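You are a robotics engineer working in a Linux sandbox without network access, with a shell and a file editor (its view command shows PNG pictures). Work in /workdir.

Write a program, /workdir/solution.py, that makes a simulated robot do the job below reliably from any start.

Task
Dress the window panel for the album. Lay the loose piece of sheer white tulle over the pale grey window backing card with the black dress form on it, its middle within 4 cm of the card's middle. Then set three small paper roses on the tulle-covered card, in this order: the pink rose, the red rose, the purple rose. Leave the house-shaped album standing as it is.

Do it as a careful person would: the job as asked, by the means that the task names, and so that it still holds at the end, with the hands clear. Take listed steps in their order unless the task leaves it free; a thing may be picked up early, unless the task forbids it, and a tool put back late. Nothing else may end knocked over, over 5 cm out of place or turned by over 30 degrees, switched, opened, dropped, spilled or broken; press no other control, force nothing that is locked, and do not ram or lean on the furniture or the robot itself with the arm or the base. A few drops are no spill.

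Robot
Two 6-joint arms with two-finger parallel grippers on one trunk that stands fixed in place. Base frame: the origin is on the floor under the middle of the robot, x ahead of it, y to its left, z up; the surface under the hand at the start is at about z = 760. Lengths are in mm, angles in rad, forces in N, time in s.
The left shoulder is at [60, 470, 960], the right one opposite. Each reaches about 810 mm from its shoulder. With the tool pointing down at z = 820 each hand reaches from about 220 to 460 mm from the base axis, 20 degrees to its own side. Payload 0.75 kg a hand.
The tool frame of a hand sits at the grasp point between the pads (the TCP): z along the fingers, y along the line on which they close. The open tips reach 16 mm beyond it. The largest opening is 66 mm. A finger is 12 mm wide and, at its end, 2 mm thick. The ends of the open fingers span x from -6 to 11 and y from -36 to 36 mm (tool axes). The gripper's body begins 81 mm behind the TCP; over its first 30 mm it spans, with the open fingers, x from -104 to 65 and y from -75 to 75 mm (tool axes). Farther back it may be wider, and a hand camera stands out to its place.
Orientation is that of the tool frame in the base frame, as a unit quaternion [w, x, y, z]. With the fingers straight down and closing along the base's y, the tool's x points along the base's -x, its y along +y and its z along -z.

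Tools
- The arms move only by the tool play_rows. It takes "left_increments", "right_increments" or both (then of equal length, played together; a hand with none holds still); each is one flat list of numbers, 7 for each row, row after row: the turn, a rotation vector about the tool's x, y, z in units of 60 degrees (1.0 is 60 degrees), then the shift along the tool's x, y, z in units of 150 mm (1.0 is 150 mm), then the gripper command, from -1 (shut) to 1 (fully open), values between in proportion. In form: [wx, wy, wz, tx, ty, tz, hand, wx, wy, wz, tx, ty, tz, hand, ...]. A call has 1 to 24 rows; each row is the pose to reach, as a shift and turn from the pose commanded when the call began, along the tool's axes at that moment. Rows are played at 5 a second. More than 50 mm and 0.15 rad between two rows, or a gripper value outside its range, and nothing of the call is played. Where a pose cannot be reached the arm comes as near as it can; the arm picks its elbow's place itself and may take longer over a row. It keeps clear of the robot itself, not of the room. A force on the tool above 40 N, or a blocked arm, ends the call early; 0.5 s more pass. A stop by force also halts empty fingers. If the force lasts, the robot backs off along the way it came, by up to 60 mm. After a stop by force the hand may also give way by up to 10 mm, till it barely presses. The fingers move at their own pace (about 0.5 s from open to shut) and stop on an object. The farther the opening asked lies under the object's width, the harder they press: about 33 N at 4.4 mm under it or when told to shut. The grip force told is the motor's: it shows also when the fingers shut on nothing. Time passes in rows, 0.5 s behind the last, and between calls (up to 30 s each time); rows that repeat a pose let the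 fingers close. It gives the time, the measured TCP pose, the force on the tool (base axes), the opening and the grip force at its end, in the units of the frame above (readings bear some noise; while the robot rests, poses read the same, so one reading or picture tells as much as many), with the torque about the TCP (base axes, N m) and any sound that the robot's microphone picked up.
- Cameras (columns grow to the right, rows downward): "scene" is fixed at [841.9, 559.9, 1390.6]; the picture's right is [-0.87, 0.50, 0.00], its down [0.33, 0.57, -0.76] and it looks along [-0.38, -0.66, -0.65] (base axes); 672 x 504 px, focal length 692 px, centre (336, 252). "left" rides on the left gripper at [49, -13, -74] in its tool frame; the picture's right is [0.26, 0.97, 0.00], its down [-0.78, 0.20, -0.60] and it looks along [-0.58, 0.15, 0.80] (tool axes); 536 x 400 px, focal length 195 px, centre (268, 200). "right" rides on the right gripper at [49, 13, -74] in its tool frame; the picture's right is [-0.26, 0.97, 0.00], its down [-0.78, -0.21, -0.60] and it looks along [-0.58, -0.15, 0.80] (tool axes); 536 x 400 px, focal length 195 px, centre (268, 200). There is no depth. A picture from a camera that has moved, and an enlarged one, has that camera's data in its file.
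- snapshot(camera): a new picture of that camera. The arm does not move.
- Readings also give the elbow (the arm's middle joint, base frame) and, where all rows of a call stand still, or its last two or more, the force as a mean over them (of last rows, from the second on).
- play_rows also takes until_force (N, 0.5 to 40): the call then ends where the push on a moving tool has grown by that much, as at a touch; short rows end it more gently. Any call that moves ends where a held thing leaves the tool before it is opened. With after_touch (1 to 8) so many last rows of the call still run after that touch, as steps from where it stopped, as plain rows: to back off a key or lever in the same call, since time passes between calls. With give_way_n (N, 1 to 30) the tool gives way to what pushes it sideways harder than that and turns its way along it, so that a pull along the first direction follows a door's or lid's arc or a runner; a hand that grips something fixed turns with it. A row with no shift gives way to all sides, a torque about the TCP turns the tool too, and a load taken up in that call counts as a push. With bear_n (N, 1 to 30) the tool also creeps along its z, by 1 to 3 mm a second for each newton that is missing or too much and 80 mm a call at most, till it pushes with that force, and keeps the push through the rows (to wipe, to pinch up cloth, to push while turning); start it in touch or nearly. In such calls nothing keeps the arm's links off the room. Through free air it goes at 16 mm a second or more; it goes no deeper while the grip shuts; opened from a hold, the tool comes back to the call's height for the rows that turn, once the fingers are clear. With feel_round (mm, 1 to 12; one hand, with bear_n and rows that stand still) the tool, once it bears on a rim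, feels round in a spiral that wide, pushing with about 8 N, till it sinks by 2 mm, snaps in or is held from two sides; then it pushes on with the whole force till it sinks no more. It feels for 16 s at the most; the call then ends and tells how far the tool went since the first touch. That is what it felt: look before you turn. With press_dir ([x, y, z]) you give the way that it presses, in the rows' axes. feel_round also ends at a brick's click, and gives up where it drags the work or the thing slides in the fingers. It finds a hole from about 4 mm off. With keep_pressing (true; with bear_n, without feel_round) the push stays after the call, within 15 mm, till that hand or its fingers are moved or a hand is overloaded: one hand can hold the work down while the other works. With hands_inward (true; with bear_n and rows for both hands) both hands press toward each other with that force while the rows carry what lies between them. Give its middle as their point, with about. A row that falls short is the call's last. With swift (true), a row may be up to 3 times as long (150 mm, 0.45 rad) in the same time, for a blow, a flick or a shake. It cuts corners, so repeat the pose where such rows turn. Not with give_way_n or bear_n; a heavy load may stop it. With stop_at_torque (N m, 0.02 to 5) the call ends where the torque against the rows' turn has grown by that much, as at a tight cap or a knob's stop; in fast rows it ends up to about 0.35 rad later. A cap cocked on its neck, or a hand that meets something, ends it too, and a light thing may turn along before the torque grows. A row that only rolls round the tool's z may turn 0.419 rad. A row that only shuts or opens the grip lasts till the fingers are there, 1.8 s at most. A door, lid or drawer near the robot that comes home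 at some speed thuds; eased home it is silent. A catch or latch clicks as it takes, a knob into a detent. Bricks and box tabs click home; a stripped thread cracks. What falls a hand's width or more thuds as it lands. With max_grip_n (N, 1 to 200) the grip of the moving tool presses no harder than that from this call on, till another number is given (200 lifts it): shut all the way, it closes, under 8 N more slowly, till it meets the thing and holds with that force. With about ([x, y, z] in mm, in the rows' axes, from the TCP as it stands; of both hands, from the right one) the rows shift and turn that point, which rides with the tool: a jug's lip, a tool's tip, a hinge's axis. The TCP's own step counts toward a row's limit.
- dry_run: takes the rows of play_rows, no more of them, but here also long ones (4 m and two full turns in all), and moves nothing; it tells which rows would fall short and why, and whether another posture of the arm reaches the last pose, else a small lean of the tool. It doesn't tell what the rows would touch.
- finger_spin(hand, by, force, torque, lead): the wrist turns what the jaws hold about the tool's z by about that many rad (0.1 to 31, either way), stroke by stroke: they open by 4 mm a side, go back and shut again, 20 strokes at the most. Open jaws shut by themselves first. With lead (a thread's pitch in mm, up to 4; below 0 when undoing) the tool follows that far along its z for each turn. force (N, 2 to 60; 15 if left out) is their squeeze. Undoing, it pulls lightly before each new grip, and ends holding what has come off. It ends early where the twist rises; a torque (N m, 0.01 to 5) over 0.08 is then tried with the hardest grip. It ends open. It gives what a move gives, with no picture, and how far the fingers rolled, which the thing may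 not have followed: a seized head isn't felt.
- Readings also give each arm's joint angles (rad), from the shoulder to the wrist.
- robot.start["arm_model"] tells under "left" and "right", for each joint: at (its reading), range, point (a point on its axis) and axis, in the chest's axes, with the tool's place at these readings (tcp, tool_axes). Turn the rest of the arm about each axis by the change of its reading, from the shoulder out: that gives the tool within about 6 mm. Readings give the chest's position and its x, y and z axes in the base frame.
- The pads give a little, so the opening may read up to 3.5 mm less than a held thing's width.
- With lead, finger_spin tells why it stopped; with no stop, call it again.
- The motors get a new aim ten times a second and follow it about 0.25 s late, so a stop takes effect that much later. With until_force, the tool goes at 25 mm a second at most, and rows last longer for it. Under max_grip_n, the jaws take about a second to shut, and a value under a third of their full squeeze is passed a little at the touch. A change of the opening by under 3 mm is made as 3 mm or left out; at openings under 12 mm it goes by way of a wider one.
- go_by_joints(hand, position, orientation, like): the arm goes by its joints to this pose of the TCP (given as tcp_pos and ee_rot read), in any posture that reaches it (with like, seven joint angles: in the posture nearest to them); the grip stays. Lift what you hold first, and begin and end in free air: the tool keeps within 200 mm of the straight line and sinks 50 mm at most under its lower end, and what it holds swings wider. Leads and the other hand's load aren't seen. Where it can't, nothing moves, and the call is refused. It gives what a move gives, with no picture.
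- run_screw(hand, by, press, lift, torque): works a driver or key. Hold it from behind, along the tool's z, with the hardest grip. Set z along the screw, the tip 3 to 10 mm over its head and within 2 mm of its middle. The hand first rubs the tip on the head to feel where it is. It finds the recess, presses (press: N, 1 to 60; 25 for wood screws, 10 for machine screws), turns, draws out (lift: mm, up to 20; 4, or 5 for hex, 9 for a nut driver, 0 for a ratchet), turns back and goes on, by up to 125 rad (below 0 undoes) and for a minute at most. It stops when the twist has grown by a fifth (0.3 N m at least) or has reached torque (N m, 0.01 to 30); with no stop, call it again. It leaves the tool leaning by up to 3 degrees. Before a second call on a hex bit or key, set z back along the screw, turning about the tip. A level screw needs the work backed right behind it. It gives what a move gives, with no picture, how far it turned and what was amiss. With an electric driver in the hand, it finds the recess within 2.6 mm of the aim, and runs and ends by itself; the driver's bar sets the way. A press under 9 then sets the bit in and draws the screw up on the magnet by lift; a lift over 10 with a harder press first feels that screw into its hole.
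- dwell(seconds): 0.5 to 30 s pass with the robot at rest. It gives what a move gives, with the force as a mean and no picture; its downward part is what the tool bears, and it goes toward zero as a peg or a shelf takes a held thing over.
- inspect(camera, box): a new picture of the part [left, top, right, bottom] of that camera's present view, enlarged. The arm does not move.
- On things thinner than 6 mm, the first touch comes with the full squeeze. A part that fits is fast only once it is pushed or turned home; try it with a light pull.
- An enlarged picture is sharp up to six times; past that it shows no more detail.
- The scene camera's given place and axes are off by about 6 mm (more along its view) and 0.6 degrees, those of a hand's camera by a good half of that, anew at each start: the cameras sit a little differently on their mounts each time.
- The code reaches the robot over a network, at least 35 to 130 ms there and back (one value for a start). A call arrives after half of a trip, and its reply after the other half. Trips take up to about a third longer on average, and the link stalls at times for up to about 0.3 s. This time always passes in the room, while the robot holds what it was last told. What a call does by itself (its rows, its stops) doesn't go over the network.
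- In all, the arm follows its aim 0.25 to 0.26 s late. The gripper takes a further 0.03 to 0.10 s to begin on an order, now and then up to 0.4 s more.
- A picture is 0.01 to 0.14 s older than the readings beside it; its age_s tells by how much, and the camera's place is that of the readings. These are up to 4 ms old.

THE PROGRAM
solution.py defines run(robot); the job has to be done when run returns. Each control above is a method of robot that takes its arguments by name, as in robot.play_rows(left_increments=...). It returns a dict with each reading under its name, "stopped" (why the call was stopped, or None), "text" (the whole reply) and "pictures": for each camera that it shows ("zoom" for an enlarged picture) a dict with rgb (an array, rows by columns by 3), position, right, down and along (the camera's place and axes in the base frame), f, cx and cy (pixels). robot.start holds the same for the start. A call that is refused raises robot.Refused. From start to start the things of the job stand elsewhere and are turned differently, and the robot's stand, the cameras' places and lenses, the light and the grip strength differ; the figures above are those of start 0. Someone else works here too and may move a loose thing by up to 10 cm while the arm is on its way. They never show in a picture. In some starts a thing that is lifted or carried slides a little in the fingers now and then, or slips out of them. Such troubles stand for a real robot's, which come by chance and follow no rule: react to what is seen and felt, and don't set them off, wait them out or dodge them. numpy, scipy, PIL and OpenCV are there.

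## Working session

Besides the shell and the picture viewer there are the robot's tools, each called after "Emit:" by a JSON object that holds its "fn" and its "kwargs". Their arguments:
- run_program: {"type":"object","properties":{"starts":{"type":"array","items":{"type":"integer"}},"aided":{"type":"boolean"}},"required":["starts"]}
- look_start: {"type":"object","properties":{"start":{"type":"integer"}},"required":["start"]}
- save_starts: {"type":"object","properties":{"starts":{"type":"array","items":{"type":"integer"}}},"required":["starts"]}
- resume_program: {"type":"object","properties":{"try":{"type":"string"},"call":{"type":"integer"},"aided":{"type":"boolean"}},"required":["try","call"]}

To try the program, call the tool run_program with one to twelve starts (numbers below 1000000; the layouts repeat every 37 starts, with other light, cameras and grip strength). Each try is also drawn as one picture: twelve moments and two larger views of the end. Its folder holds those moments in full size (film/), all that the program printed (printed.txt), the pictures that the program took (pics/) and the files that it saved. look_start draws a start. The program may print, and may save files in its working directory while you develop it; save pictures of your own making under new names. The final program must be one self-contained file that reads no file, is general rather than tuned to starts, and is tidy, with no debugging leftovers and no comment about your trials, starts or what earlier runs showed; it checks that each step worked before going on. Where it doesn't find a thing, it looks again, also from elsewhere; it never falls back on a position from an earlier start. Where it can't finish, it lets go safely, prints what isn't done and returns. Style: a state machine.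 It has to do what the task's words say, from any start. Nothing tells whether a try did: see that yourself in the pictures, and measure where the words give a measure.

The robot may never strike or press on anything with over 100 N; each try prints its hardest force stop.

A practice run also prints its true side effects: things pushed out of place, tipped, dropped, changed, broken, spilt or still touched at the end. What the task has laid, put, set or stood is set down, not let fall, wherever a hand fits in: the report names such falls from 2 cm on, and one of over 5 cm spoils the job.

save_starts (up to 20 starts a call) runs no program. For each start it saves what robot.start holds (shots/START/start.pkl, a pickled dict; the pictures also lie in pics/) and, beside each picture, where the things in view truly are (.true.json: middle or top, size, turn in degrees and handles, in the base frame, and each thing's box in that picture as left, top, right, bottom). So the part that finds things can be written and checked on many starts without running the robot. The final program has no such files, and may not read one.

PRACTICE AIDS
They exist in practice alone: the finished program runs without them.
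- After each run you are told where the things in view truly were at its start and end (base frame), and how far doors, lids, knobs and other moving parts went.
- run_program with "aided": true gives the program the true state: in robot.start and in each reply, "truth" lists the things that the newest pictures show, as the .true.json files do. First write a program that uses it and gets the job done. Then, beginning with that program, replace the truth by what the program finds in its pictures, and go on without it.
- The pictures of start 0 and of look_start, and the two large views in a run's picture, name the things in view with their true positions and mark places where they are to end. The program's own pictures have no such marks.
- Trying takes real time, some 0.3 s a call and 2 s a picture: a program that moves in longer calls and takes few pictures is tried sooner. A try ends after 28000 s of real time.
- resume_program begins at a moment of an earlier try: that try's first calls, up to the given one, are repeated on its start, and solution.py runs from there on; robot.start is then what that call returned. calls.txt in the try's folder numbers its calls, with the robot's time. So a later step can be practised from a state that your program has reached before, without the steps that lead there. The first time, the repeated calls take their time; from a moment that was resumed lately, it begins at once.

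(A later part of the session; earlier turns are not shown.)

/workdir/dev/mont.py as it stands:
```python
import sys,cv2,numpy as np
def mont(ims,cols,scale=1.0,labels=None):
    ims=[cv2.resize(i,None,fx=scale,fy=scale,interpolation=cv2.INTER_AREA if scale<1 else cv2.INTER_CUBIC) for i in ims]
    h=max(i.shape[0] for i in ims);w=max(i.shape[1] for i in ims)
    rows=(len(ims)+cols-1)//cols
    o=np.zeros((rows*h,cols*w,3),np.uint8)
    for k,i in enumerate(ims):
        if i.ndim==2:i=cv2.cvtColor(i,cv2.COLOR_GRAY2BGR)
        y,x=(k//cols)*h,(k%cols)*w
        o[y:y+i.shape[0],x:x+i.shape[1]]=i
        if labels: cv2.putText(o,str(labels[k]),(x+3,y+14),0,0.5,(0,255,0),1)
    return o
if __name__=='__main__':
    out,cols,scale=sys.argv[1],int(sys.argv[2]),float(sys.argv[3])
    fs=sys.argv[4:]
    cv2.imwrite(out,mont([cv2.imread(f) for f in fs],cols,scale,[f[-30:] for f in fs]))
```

View /workdir/dev/m1.png

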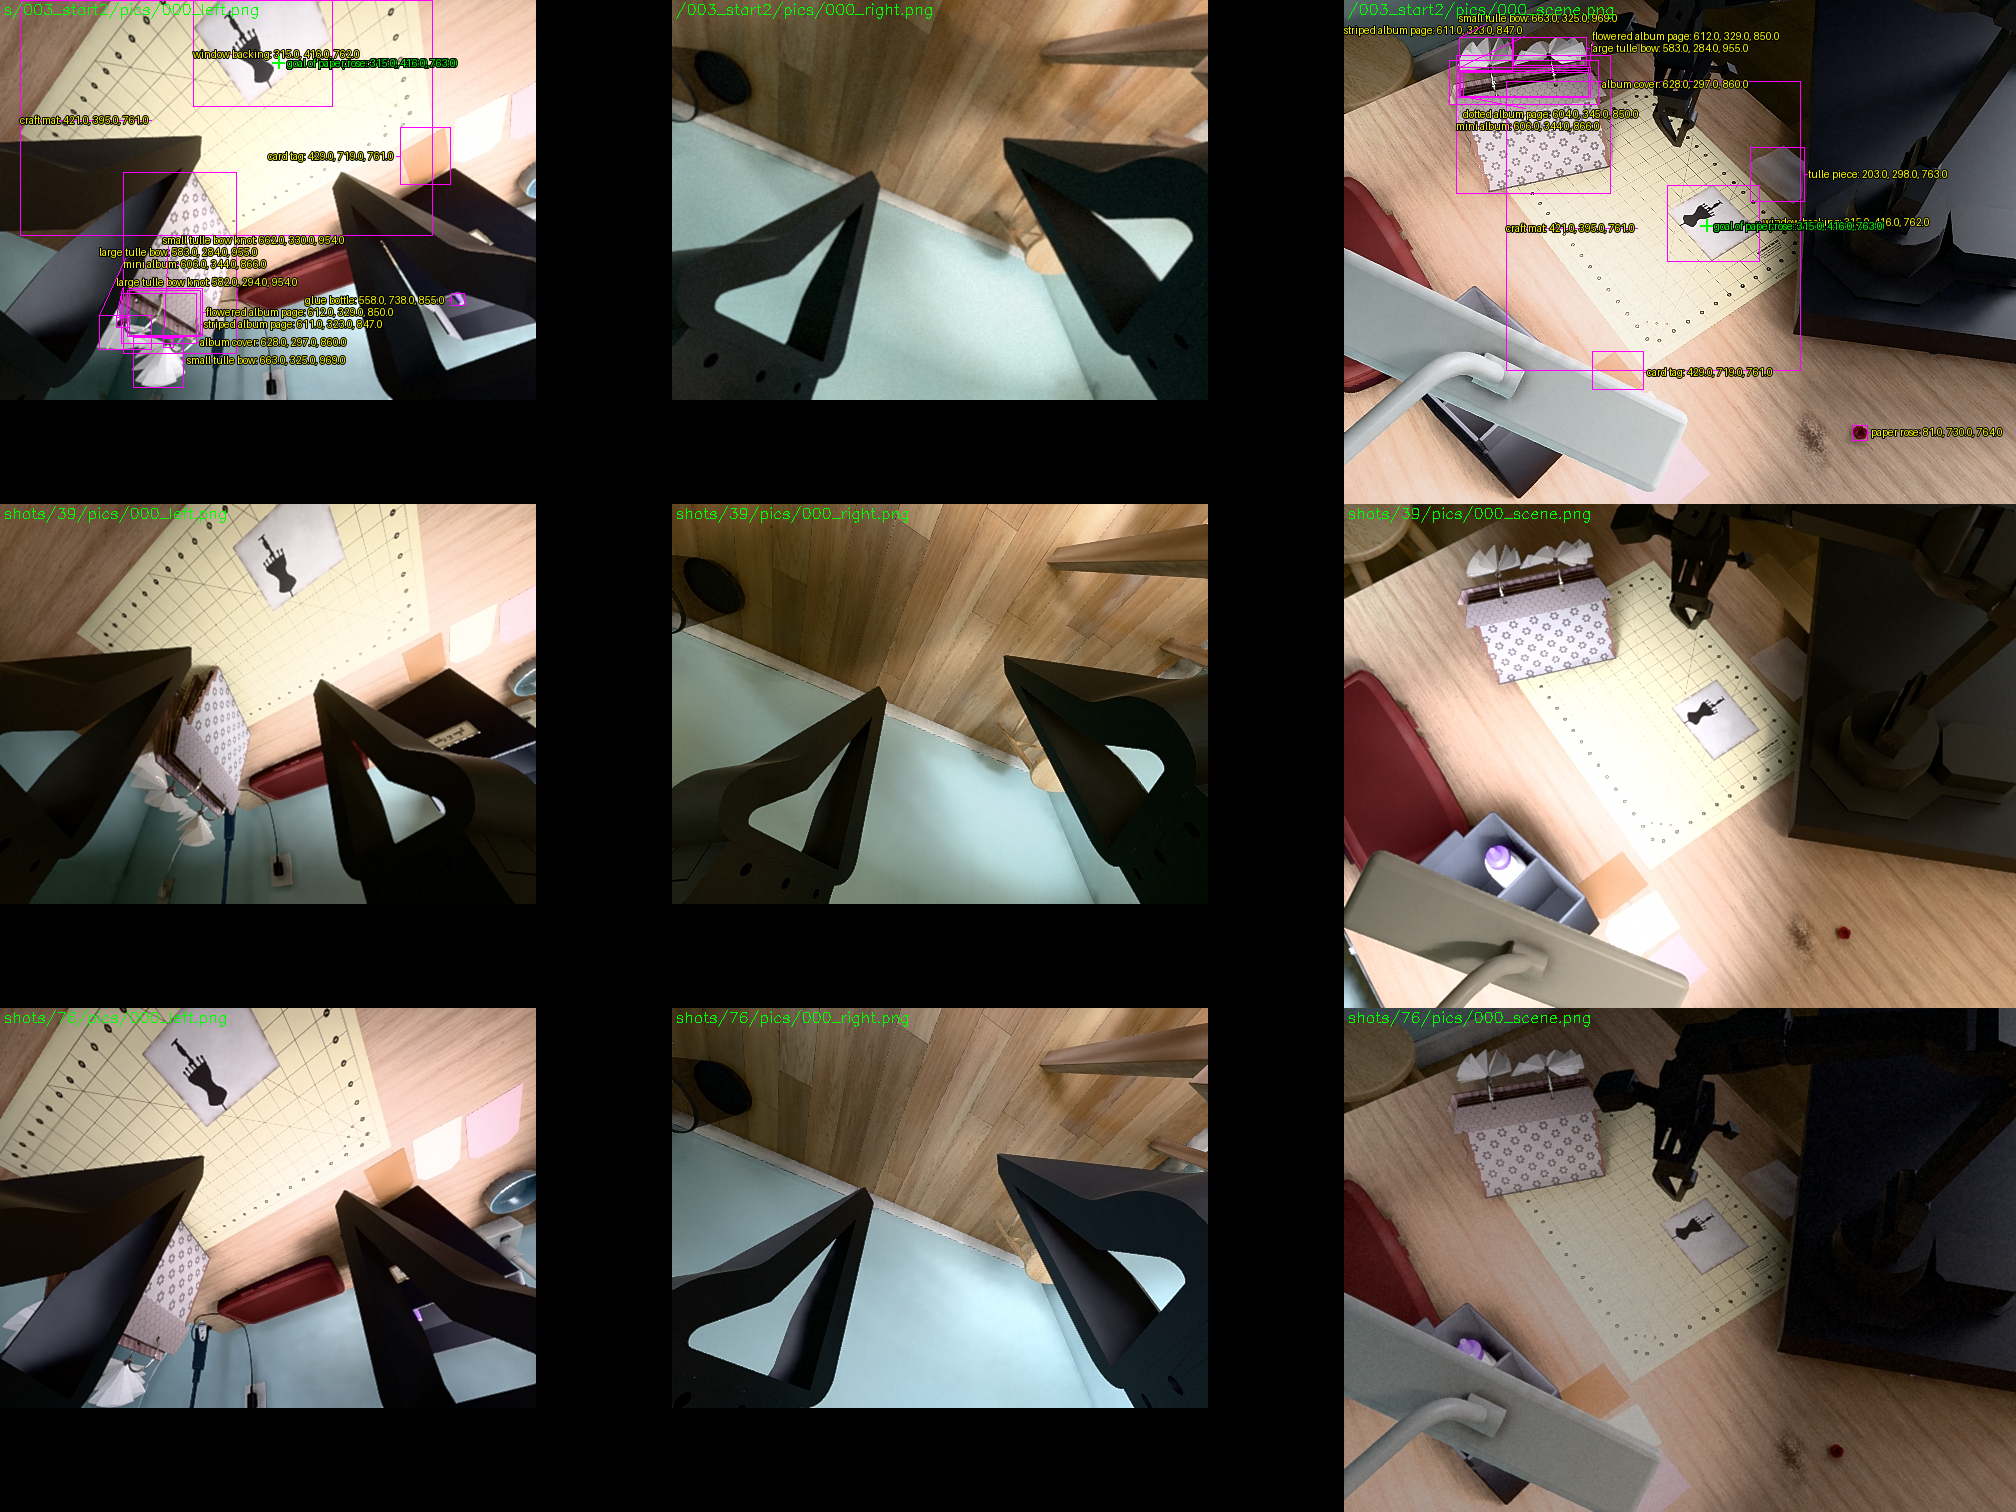

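```bash
cd /workdir; python3 dev/mont.py dev/m1.png 4 0.75 shots/{9,10,11,12,13,14,15,16,17,18,19,20,21,22,23,24}/pics/000_scene.png;  python3 dev/mont.py dev/m2.png 4 0.75 shots/{25,26,27,28,29,30,31,32,33,34,35,36}/pics/000_scene.png
```

```text
(no output)
```

View /workdir/dev/m1.png

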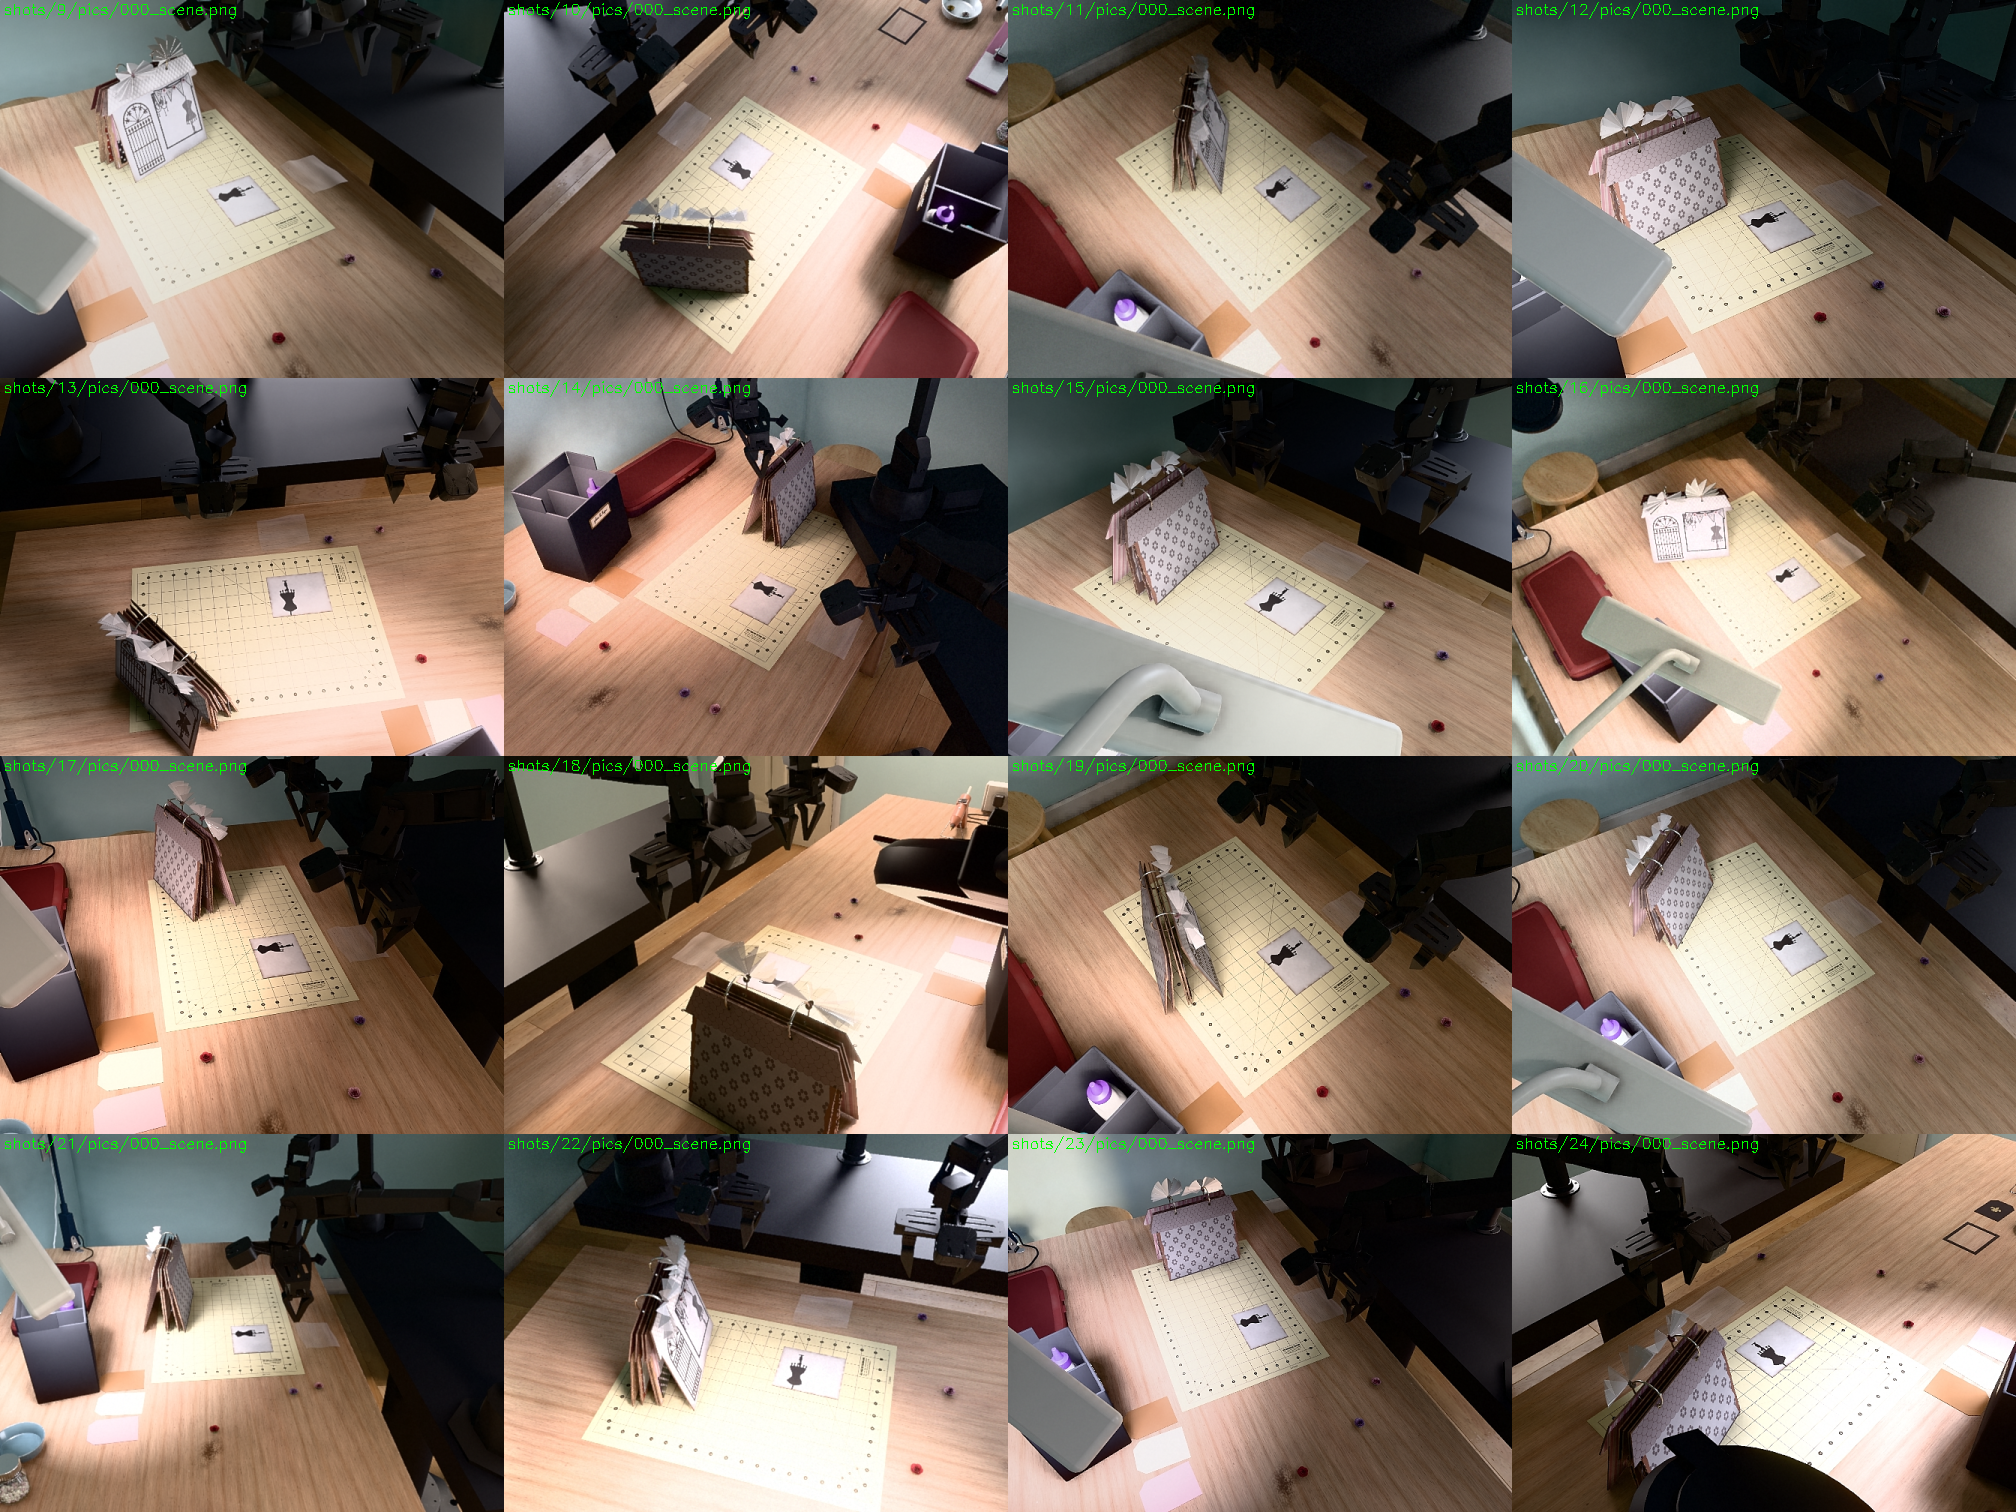

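View /workdir/dev/m2.png

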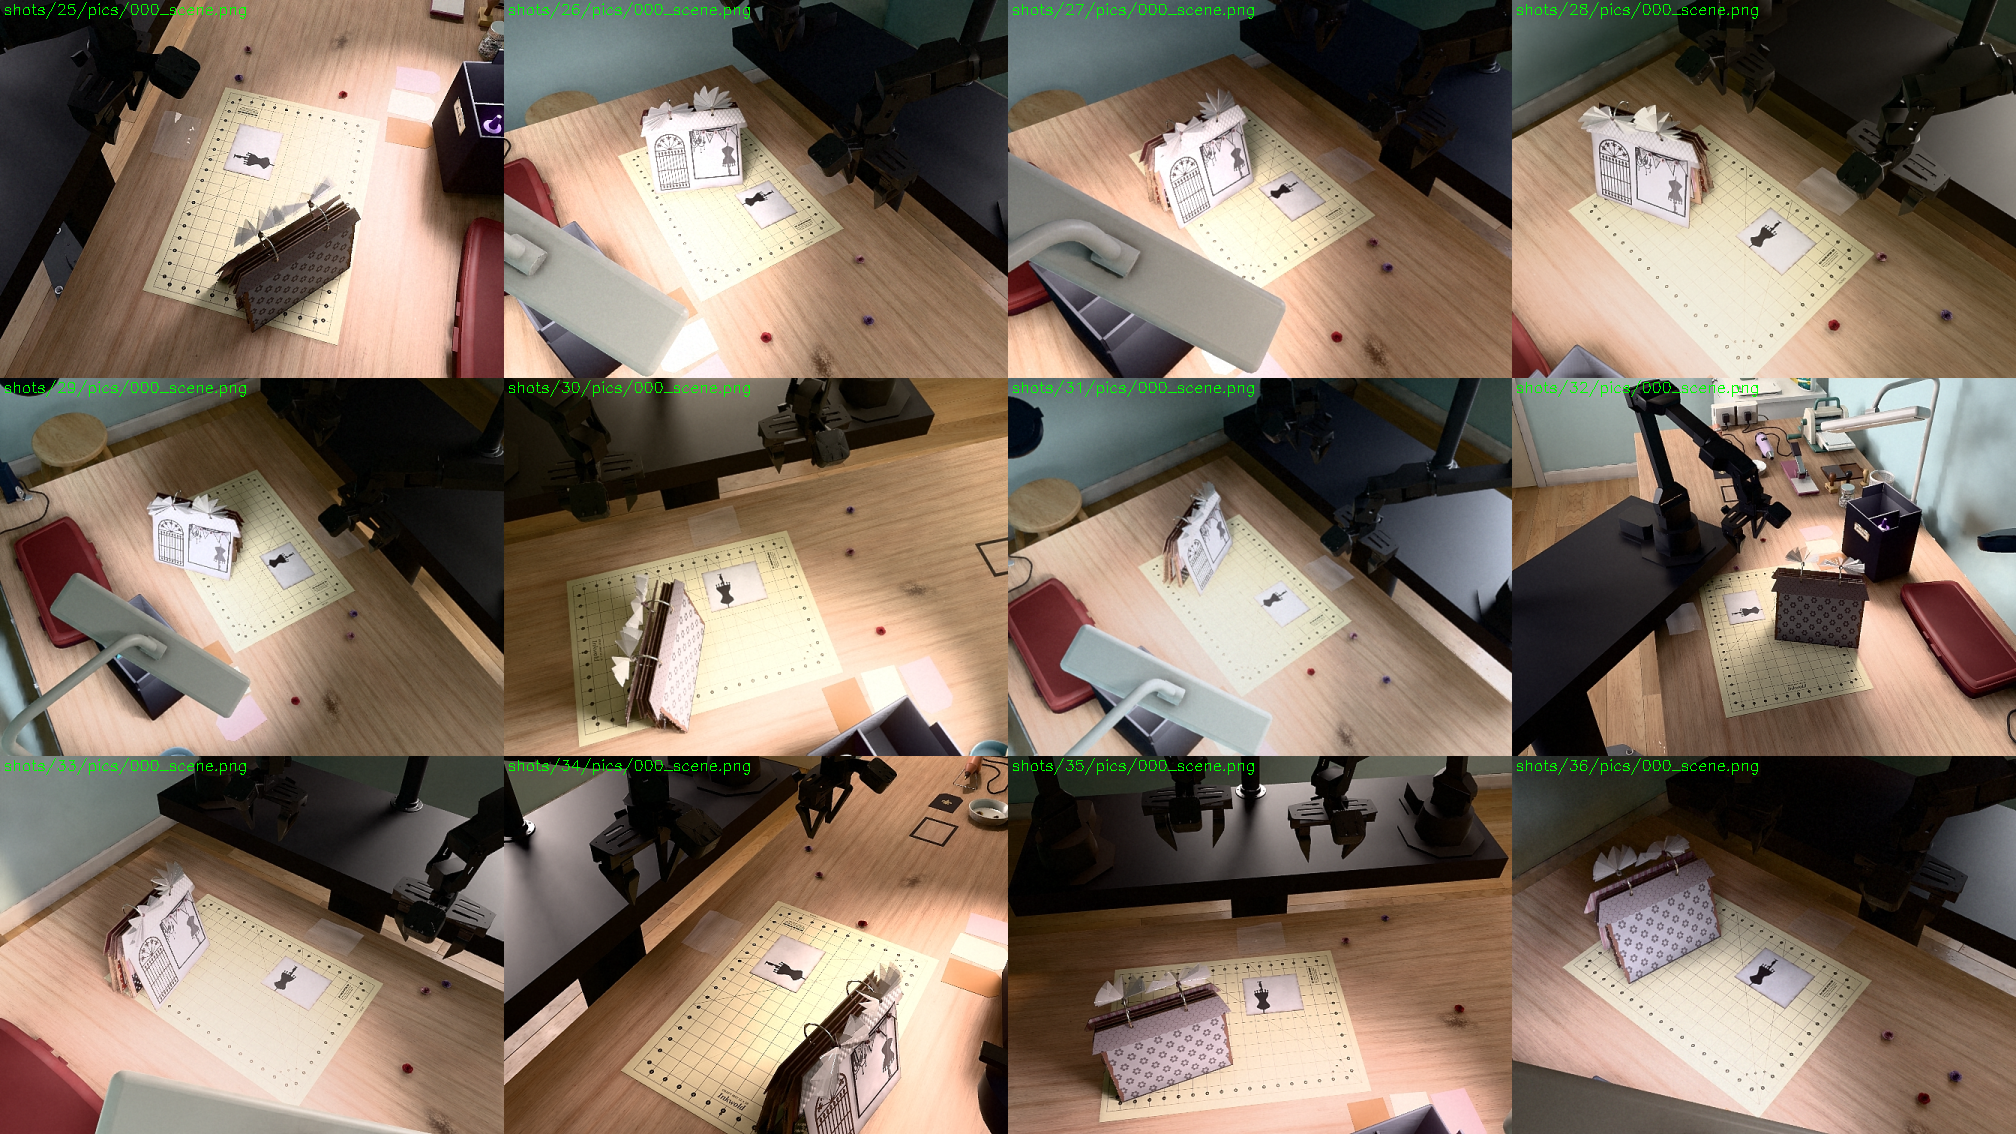

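```bash
cd /workdir; cat > dev/lib0.py <<'E'
import numpy as np, pickle, time
from scipy.spatial.transform import Rotation as Rot
np.set_printoptions(precision=2,suppress=True,linewidth=160)
def q2R(q): return Rot.from_quat([q[1],q[2],q[3],q[0]]).as_matrix()
def R2q(R):
    x,y,z,w=Rot.from_matrix(R).as_quat(); return [w,x,y,z]
DOWN=np.diag([-1.,1,-1])
def ori(yaw,tilt=0):
    return Rot.from_euler('z',yaw,degrees=True).as_matrix()@Rot.from_euler('y',-tilt,degrees=True).as_matrix()@DOWN
class Arm:
    def __init__(s,robot,side):
        s.r=robot;s.side=side;s.read(robot.start);s.cp=s.p.copy();s.cR=s.R.copy();s.g=1.0;s.log=[]
    def read(s,d):
        s.d=d;s.p=np.array(d[s.side+'_tcp_pos'],float);s.R=q2R(d[s.side+'_ee_rot']);s.F=np.array(d[s.side+'_force']);s.w=d[s.side+'_gripper_width']
    def show(s,tag):
        print(f"{tag} t={s.d['clock']} cmd={s.cp} err={s.p-s.cp} rot={np.degrees(Rot.from_matrix(s.R@s.cR.T).as_rotvec())} F={s.F} w={s.w} gf={s.d[s.side+'_grasp_force']} stop={s.d['stopped']}")
    def go(s,p=None,R=None,w=None,step=30,hold=1,tag='go',**kw):
        p=s.cp if p is None else np.array(p,float);R=s.cR if R is None else R
        if w is not None: s.g=w/33-1
        dp=s.cR.T@(p-s.cp);dr=Rot.from_matrix(s.cR.T@R).as_rotvec()
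        n=int(max(1,np.ceil(np.linalg.norm(dp)/step),np.ceil(np.linalg.norm(dr)/0.13)));n=min(n,24-hold)
        rows=[]
        for k in list(range(1,n+1))+[n]*hold: rows+=list(dr*k/n/(np.pi/3))+list(dp*k/n/150)+[s.g]
        d=s.r.play_rows(**{s.side+'_increments':[float(x) for x in rows]},**kw)
        s.cp=p.copy();s.cR=R.copy();s.read(d);s.show(tag)
        if d['stopped']: s.cp=s.p.copy()
        return d
def truth(d,names=('tulle piece','paper rose')):
    for t in d.get('truth') or []:
        if t['name'] in names: print('   T',{k:v for k,v in t.items() if k not in('box','size','corners')})
def proj(c,P):
    v=np.array(P)-c['position'];z=v@c['along'];return np.array([c['cx']+c['f']*(v@c['right'])/z,c['cy']+c['f']*(v@c['down'])/z])
def zoom(robot,P,k=4,cam=None):
    u,v=proj(cam or robot.start['pictures']['scene'],P);w,h=336/k,252/k
    u=np.clip(u,w,672-w);v=np.clip(v,h,504-h)
    return robot.inspect(camera='scene',box=[int(u-w),int(v-h),int(u+w),int(v+h)])
E
cat > dev/e1.py <<'E'
def run(robot):
    a=Arm(robot,'left')
    print(type(robot.start['truth']), str(robot.start['truth'])[:300])
    d=a.go([304,17,860],ori(-60)); print(d['text']); print(d.keys(), d['pictures'].keys())
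    d=robot.snapshot(camera='left'); print(d['text'])
    a.go([304,17,800],w=30)
    d=robot.snapshot(camera='left')
    for z in range(796,760,-3):
        a.go([304,17,z],hold=2)
    d=robot.snapshot(camera='left')
    d=zoom(robot,[304,17,770]); print(d['text']); print({k:v for k,v in d['pictures']['zoom'].items() if k!='rgb'},d['pictures']['zoom']['rgb'].shape)
    d=a.go(w=0,hold=3); print(d['text'])
    d=robot.snapshot(camera='left')
    d=zoom(robot,[304,17,770]);truth(d)
    d=a.go([304,17,810],step=10); print(d['text'])
    d=robot.snapshot(camera='left')
    d=zoom(robot,[304,17,770]);truth(d)
    d=a.go([467,22,810],ori(-60,20),step=15); print(d['text'])
    d=robot.snapshot(camera='left')
    d=zoom(robot,[467,22,770]);truth(d)
    d=a.go([467,22,760],step=3,until_force=5); print(d['text'])
    d=a.go(hold=3)
    d=a.go(w=30,hold=3); print(d['text'])
    d=zoom(robot,[467,22,770]);truth(d)
    d=a.go(a.cp+[0,0,60],step=15)
    d=robot.snapshot(camera='left')
    d=zoom(robot,[467,22,770]);truth(d)
E
cat dev/lib0.py dev/e1.py > solution.py
```

```text
(no output)
```

Emit:
{"fn": "run_program", "kwargs": {"starts": [0], "aided": true}}

```text
start 0: the program ran to its end; ended at 34 s after 34 calls; force stops 0; side effects: none; picture: runs/004_start0/film.png
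truly, at the start (base frame, mm): tulle piece middle [304.0, 17.0, 763.0], its own corners [[258.0, 71.0, 760.0], [266.0, -36.0, 760.0], [348.0, -36.0, 760.0], [340.0, 71.0, 760.0]], 100% lying open; window backing top [467.0, 22.0, 763.0], turned -92.0 degrees; paper rose middle [415.0, 207.0, 764.0], turned 115.0 degrees; paper rose middle [546.0, 249.0, 764.0], turned 24.0 degrees; paper rose middle [457.0, 311.0, 764.0], turned -127.0 degrees; mini album middle [611.0, -225.0, 866.0], turned -86.0 degrees; large tulle bow middle [570.0, -175.0, 956.0], its own corners [[566.0, -233.0, 946.0], [568.0, -162.0, 978.0], [565.0, -146.0, 923.0], [573.0, -121.0, 932.0]], 31% lying open; window backing middle [467.0, 22.0, 762.0], turned -90.0 degrees; large tulle bow knot middle [579.0, -179.0, 954.0], turned to -0.1 degrees (shut 0.0, open 188.0); small tulle bow middle [566.0, -265.0, 969.0], its own corners [[558.0, -241.0, 995.0], [560.0, -262.0, 999.0], [558.0, -286.0, 994.0], [559.0, -231.0, 987.0]], 23% lying open; small tulle bow knot middle [570.0, -266.0, 954.0], turned to -0.0 degrees (shut 0.0, open 188.0); album cover middle [558.0, -220.0, 860.0], turned to 24.8 degrees (shut 0.0, open 255.0); striped album page middle [590.0, -219.0, 847.0], turned to 8.5 degrees (shut 0.0, open 255.0); flowered album page middle [595.0, -223.0, 850.0], turned to 9.6 degrees (shut 0.0, open 255.0); craft mat top [527.0, -68.0, 761.0], turned -90.0 degrees; dotted album page middle [613.0, -224.0, 850.0], turned to 2.7 degrees (shut 0.0, open 255.0)
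truly, at the end (base frame, mm): tulle piece middle [303.0, 27.0, 763.0], its own corners [[245.0, 68.0, 765.0], [280.0, -34.0, 760.0], [359.0, -14.0, 760.0], [323.0, 87.0, 763.0]], 100% lying open; window backing top [467.0, 22.0, 763.0], turned -92.0 degrees; paper rose middle [415.0, 207.0, 764.0], turned 115.0 degrees; paper rose middle [546.0, 249.0, 764.0], turned 24.0 degrees; paper rose middle [457.0, 311.0, 764.0], turned -127.0 degrees; mini album middle [611.0, -225.0, 866.0], turned -86.0 degrees; window backing middle [467.0, 22.0, 762.0], turned -90.0 degrees; craft mat top [527.0, -68.0, 761.0], turned -90.0 degrees; card tag middle [592.0, -175.0, 825.0], turned -96.0 degrees; large tulle bow middle [570.0, -175.0, 956.0], its own corners [[566.0, -233.0, 946.0], [568.0, -162.0, 978.0], [565.0, -146.0, 923.0], [573.0, -121.0, 932.0]], 31% lying open; large tulle bow knot middle [579.0, -179.0, 954.0], turned to -0.1 degrees (shut 0.0, open 188.0); album cover middle [558.0, -220.0, 860.0], turned to 24.8 degrees (shut 0.0, open 255.0); small tulle bow middle [566.0, -265.0, 969.0], its own corners [[558.0, -241.0, 995.0], [560.0, -262.0, 999.0], [558.0, -286.0, 994.0], [559.0, -231.0, 987.0]], 23% lying open; small tulle bow knot middle [570.0, -266.0, 954.0], turned to -0.0 degrees (shut 0.0, open 188.0); striped album page middle [590.0, -219.0, 847.0], turned to 8.5 degrees (shut 0.0, open 255.0); flowered album page middle [595.0, -223.0, 850.0], turned to 9.6 degrees (shut 0.0, open 255.0)
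truly, parts that move: large tulle bow knot turns from 0 (shut) to 188 (open) degrees: -0.1 at the start, -0.1 to -0.1 on the way, -0.1 at the end; small tulle bow knot turns from 0 (shut) to 188 (open) degrees: -0 at the start, -0 to -0 on the way, -0 at the end; album cover turns from 0 (shut) to 255 (open) degrees: 24.8 at the start, 24.8 to 24.8 on the way, 24.8 at the end; striped album page turns from 0 (shut) to 255 (open) degrees: 8.5 at the start, 8.5 to 8.5 on the way, 8.5 at the end; flowered album page turns from 0 (shut) to 255 (open) degrees: 9.6 at the start, 9.6 to 9.6 on the way, 9.6 at the end; dotted album page turns from 0 (shut) to 255 (open) degrees: 2.7 at the start, 2.7 to 2.7 on the way, 2.7 at the end
 1.0, 0.0], [0.0, 0.0, 1.0]]
stopped in row 11 (left hand): the force on the tool changed by as much as was asked; the commanded pose now lies on the row's line, as far along as the tool got
go t=30.8 cmd=[468.2  19.9 788.9] err=[-0.1  0.   0. ] rot=[-0.27 -0.49 -0.22] F=[ 2.3 -2.6 -1.6] w=0.0 gf=25.8 stop=None
go t=32.4 cmd=[468.2  19.9 788.9] err=[-0.8  0.7 -0.3] rot=[-0.05 -0.33 -0.16] F=[ 0.4  0.  -0.1] w=30.0 gf=0.0 stop=None
clock: 32.4
left_tcp_pos: [467.4, 20.6, 788.6]
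left_ee_rot: [0.153, 0.494, 0.852, -0.086]
left_force: [0.4, 0.0, -0.1]
left_mean force: [-1.38, 1.11, -1.25]
left_torque: [-0.08, -0.08, 0.02]
left_gripper_width: 30.0
left_grasp_force: 0.0
left_joint angles: [0.808, 0.878, 0.0, 1.14, 0.113, 0.785, -0.312]
left_elbow: [246.0, 276.0, 1106.0]
right_tcp_pos: [329.8, -128.7, 1001.1]
right_ee_rot: [-0.005, 0.0, 1.0, -0.004]
right_force: [-2.3, -3.0, -2.0]
right_mean force: [-2.88, -3.31, -2.7]
right_torque: [0.21, -0.23, 0.02]
right_gripper_width: 66.0
right_grasp_force: 0.0
right_joint angles: [0.901, 0.278, 0.0, 1.398, 0.003, 1.48, 0.899]
right_elbow: [147.1, -360.9, 1232.0]
left joints allow a turn about the tool's z of: [2.618, -3.316]
chest position: [0.1, 0.1, 959.9]
chest axes: [[1.0, 0.0, 0.0], [0.0, 1.0, 0.0], [0.0, 0.0, 1.0]]
   T {'name': 'tulle piece', 'centre': [303.0, 27.0, 763.0], 'top_z': 768.0, 'own_corners': [[245.0, 68.0, 765.0], [280.0, -34.0, 760.0], [359.0, -14.0, 760.0], [323.0, 87.0, 763.0]], 'lies_open': 1.0}
   T {'name': 'paper rose', 'centre': [415.0, 207.0, 764.0], 'yaw': 115.0, 'tilt': 0, 'foot_top_z': [760.0, 768.0]}
   T {'name': 'paper rose', 'centre': [546.0, 249.0, 764.0], 'yaw': 24.0, 'tilt': 0, 'foot_top_z': [760.0, 768.0]}
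   T {'name': 'paper rose', 'centre': [457.0, 311.0, 764.0], 'yaw': -127.0, 'tilt': 0, 'foot_top_z': [760.0, 768.0]}
go t=34.1 cmd=[468.2  19.9 848.9] err=[ -4.6   4.8 -18.9] rot=[ 1.29  1.   -0.39] F=[-0.9  2.5 -8.7] w=30.0 gf=0.1 stop=None
   T {'name': 'tulle piece', 'centre': [303.0, 27.0, 763.0], 'top_z': 768.0, 'own_corners': [[245.0, 68.0, 765.0], [280.0, -34.0, 760.0], [359.0, -14.0, 760.0], [323.0, 87.0, 763.0]], 'lies_open': 1.0}
   T {'name': 'paper rose', 'centre': [415.0, 207.0, 764.0], 'yaw': 115.0, 'tilt': 0, 'foot_top_z': [760.0, 768.0]}
   T {'name': 'paper rose', 'centre': [546.0, 249.0, 764.0], 'yaw': 24.0, 'tilt': 0, 'foot_top_z': [760.0, 768.0]}
   T {'name': 'paper rose', 'centre': [457.0, 311.0, 764.0], 'yaw': -127.0, 'tilt': 0, 'foot_top_z': [760.0, 768.0]}
```

```bash
cd /workdir; ls runs/004_start0 runs/004_start0/pics; grep -v '^right_\|^chest\|^left_\|^clock\|paper rose' runs/004_start0/printed.txt | cut -c1-330
```

```text
runs/004_start0:
calls.txt
film
film.png
pics
printed.txt
solution.py

runs/004_start0/pics:
000_left.json
000_left.png
000_right.json
000_right.png
000_scene.json
000_scene.png
002_left.json
002_left.png
004_left.json
004_left.png
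020_left.json
020_left.png
021_zoom.json
021_zoom.png
023_left.json
023_left.png
024_zoom.json
024_zoom.png
027_left.json
027_left.png
028_zoom.json
028_zoom.png
030_left.json
030_left.png
031_zoom.json
031_zoom.png
036_zoom.json
036_zoom.png
038_left.json
038_left.png
039_zoom.json
039_zoom.png
<class 'list'> [{'name': 'tulle piece', 'centre': [304.0, 17.0, 763.0], 'corners': [[348.0, -36.0, 760.0], [340.0, 71.0, 760.0], [258.0, 71.0, 760.0], [266.0, -36.0, 760.0]], 'top_z': 766.0, 'own_corners': [[258.0, 71.0, 760.0], [266.0, -36.0, 760.0], [348.0, -36.0, 760.0], [340.0, 71.0, 760.0]], 'lies_open': 1.0}
go t=2.6 cmd=[304.  17. 860.] err=[1.1 1.7 2.5] rot=[ 0.14 -0.21  0.41] F=[-10.2  20.3   0. ] w=66.0 gf=0.1 stop=None
left joints allow a turn about the tool's z of: [2.967, -2.967]
dict_keys(['stopped', 'text', 'clock', 'left_tcp_pos', 'left_ee_rot', 'left_force', 'left_torque', 'left_gripper_width', 'left_grasp_force', 'left_joint angles', 'left_elbow', 'right_tcp_pos', 'right_ee_rot', 'right_force', 'right_torque', 'right_gripper_width', 'right_grasp_force', 'right_joint angles', 'right_elbow', "left joi
taken
go t=3.9 cmd=[304.  17. 800.] err=[ 2.6 -1.9  7.4] rot=[-0.5  -0.64  0.1 ] F=[ 3.2 -4.5  6.3] w=30.0 gf=0.0 stop=None
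go t=5.2 cmd=[304.  17. 796.] err=[ 2.7 -1.9  7.1] rot=[-0.5  -0.64  0.1 ] F=[ 2.1 -4.1  5.9] w=30.0 gf=0.0 stop=None
go t=6.4 cmd=[304.  17. 793.] err=[ 2.6 -2.   6.8] rot=[-0.34 -0.6   0.1 ] F=[ 1.6 -2.8  4.9] w=30.0 gf=0.2 stop=None
go t=7.7 cmd=[304.  17. 790.] err=[ 2.7 -1.9  7.1] rot=[-0.34 -0.6   0.1 ] F=[ 2.4 -3.3  5.4] w=30.0 gf=0.1 stop=None
go t=8.9 cmd=[304.  17. 787.] err=[ 2.6 -2.4  7.5] rot=[-0.5  -0.64  0.1 ] F=[ 2.6 -4.2  5.2] w=30.0 gf=0.0 stop=None
go t=10.1 cmd=[304.  17. 784.] err=[ 2.5 -1.9  6.7] rot=[-0.34 -0.6   0.1 ] F=[ 0.2 -0.4  5.1] w=30.0 gf=0.1 stop=None
go t=11.3 cmd=[304.  17. 781.] err=[ 2.6 -2.3  7.5] rot=[-0.5  -0.64 -0.  ] F=[ 2.5 -3.8  5.8] w=30.0 gf=0.1 stop=None
go t=12.5 cmd=[304.  17. 778.] err=[ 2.4 -1.9  6.5] rot=[-0.34 -0.6  -0.  ] F=[ 0.8 -0.9  5.2] w=30.0 gf=0.1 stop=None
go t=13.7 cmd=[304.  17. 775.] err=[ 2.5 -1.5  6.6] rot=[-0.29 -0.5  -0.  ] F=[ 0.2 -0.1  4.8] w=30.0 gf=0.0 stop=None
go t=14.9 cmd=[304.  17. 772.] err=[ 2.3 -1.9  6.6] rot=[-0.29 -0.5  -0.  ] F=[-0.7 -0.1  4.6] w=30.0 gf=0.1 stop=None
go t=16.1 cmd=[304.  17. 769.] err=[ 2.6 -2.2  9.1] rot=[-0.34 -0.6  -0.  ] F=[-0.6  0.5  9.8] w=30.0 gf=0.1 stop=None
go t=17.3 cmd=[304.  17. 766.] err=[ 2.8 -3.  12. ] rot=[-0.61 -0.84 -0.  ] F=[-0.4 -0.2 11.9] w=30.0 gf=0.2 stop=None
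go t=18.5 cmd=[304.  17. 763.] err=[ 3.3 -3.7 14.9] rot=[-0.83 -0.98 -0.  ] F=[-3.4  4.2 14.3] w=30.0 gf=0.0 stop=None
4.00 times; it has an f, cx and cy of its own
{'position': array([ 841.9,  559.9, 1390.6]), 'right': array([-0.87,  0.5 ,  0.  ]), 'down': array([ 0.33,  0.57, -0.76]), 'along': array([-0.38, -0.66, -0.65]), 'f': 2769.5, 'cx': -220.0, 'cy': 296.0, 'age_s': 0.072} (504, 672, 3)
go t=21.0 cmd=[304.  17. 763.] err=[ 6.3 -4.3 14.9] rot=[-1.2  -1.16  0.1 ] F=[-3.7  7.5 12.8] w=0.0 gf=25.4 stop=None
left joints allow a turn about the tool's z of: [2.967, -2.967]
   T {'name': 'tulle piece', 'centre': [306.0, 13.0, 763.0], 'top_z': 776.0, 'own_corners': [[252.0, 55.0, 771.0], [280.0, -40.0, 761.0], [361.0, -27.0, 760.0], [320.0, 59.0, 776.0]], 'lies_open': 0.9}
go t=23.0 cmd=[304.  17. 810.] err=[ -0.6   7.9 -19. ] rot=[2.21 0.84 0.25] F=[-0.3  2.5 -8.9] w=0.0 gf=26.1 stop=None
left joints allow a turn about the tool's z of: [2.967, -2.967]
   T {'name': 'tulle piece', 'centre': [303.0, 27.0, 763.0], 'top_z': 768.0, 'own_corners': [[245.0, 68.0, 765.0], [280.0, -34.0, 760.0], [359.0, -14.0, 760.0], [323.0, 87.0, 763.0]], 'lies_open': 1.0}
go t=26.2 cmd=[467.  22. 810.] err=[-2.   0.8  2.8] rot=[ 0.35  0.09 -0.3 ] F=[-16.6  16.3   2.7] w=0.0 gf=26.3 stop=None
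left joints allow a turn about the tool's z of: [2.618, -3.316]
   T {'name': 'tulle piece', 'centre': [303.0, 27.0, 763.0], 'top_z': 768.0, 'own_corners': [[245.0, 68.0, 765.0], [280.0, -34.0, 760.0], [359.0, -14.0, 760.0], [323.0, 87.0, 763.0]], 'lies_open': 1.0}
go t=29.3 cmd=[467.  22. 760.] err=[ 1.2 -2.1 28.9] rot=[-0.27 -0.49 -0.22] F=[ 1.5 -2.  -1.7] w=0.0 gf=26.1 stop=stopped in row 11 (left hand): the force on the tool changed by as much as was asked; the commanded pose now lies on the row's line, as far along as the tool got
left joints allow a turn about the tool's z of: [2.618, -3.316]
stopped in row 11 (left hand): the force on the tool changed by as much as was asked; the commanded pose now lies on the row's line, as far along as the tool got
go t=30.8 cmd=[468.2  19.9 788.9] err=[-0.1  0.   0. ] rot=[-0.27 -0.49 -0.22] F=[ 2.3 -2.6 -1.6] w=0.0 gf=25.8 stop=None
go t=32.4 cmd=[468.2  19.9 788.9] err=[-0.8  0.7 -0.3] rot=[-0.05 -0.33 -0.16] F=[ 0.4  0.  -0.1] w=30.0 gf=0.0 stop=None
left joints allow a turn about the tool's z of: [2.618, -3.316]
   T {'name': 'tulle piece', 'centre': [303.0, 27.0, 763.0], 'top_z': 768.0, 'own_corners': [[245.0, 68.0, 765.0], [280.0, -34.0, 760.0], [359.0, -14.0, 760.0], [323.0, 87.0, 763.0]], 'lies_open': 1.0}
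go t=34.1 cmd=[468.2  19.9 848.9] err=[ -4.6   4.8 -18.9] rot=[ 1.29  1.   -0.39] F=[-0.9  2.5 -8.7] w=30.0 gf=0.1 stop=None
   T {'name': 'tulle piece', 'centre': [303.0, 27.0, 763.0], 'top_z': 768.0, 'own_corners': [[245.0, 68.0, 765.0], [280.0, -34.0, 760.0], [359.0, -14.0, 760.0], [323.0, 87.0, 763.0]], 'lies_open': 1.0}
```

```bash
cd /workdir; python3 dev/mont.py dev/m1.png 4 0.75 runs/004_start0/pics/{002_left,004_left,020_left,023_left,027_left,021_zoom,024_zoom,028_zoom}.png
```

```text
(no output)
```

View /workdir/dev/m1.png

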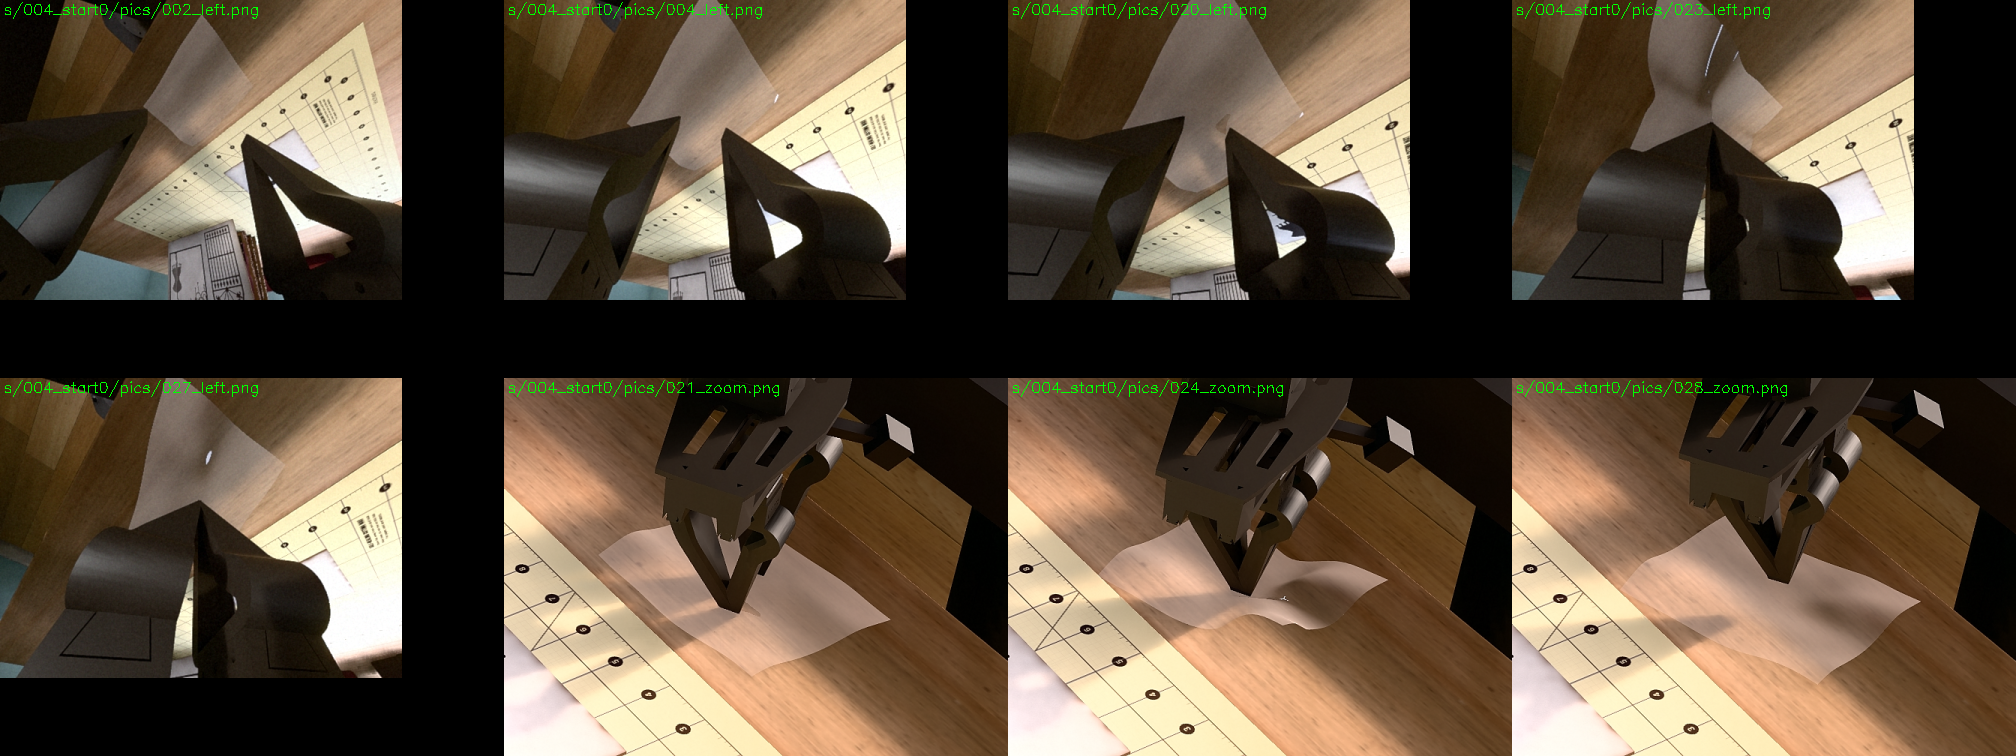

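```bash
cd /workdir; cat > dev/e2.py <<'E'
def run(robot):
    a=Arm(robot,'left'); L=[]
    def rec(d,tag):
        e={k:v for k,v in d.items() if k not in('text',)}; e['cp']=a.cp.copy(); e['cR']=a.cR.copy(); e['tag']=tag; L.append(e)
    rec(robot.start,'start')
    rng=np.random.default_rng(0)
    for p,y,t in [([330,120,900],-40,0),([304,17,830],-60,0),([304,17,830],-60,25),([304,17,830],-30,25),([304,17,830],0,25),([304,17,830],0,0),([380,30,830],-45,20),([450,40,830],-48,35),([420,200,830],-40,30),([420,200,830],-70,10),([330,280,830],-40,10),([330,280,830],-80,25),([560,230,830],-70,25)]:
        rec(a.go(np.array(p)+[0,0,30],ori(y,t)),'far')
        rec(a.go(p),'down')
        rec(a.go(hold=1),'rest')
        rec(robot.snapshot(camera='left'),'pic')
        for k in range(4):
            rec(a.go(np.array(p)+rng.uniform(-14,14,3)),'small')
    pickle.dump(L,open('log.pkl','wb'))
E
cat dev/lib0.py dev/e2.py > solution.py
```

```text
(no output)
```

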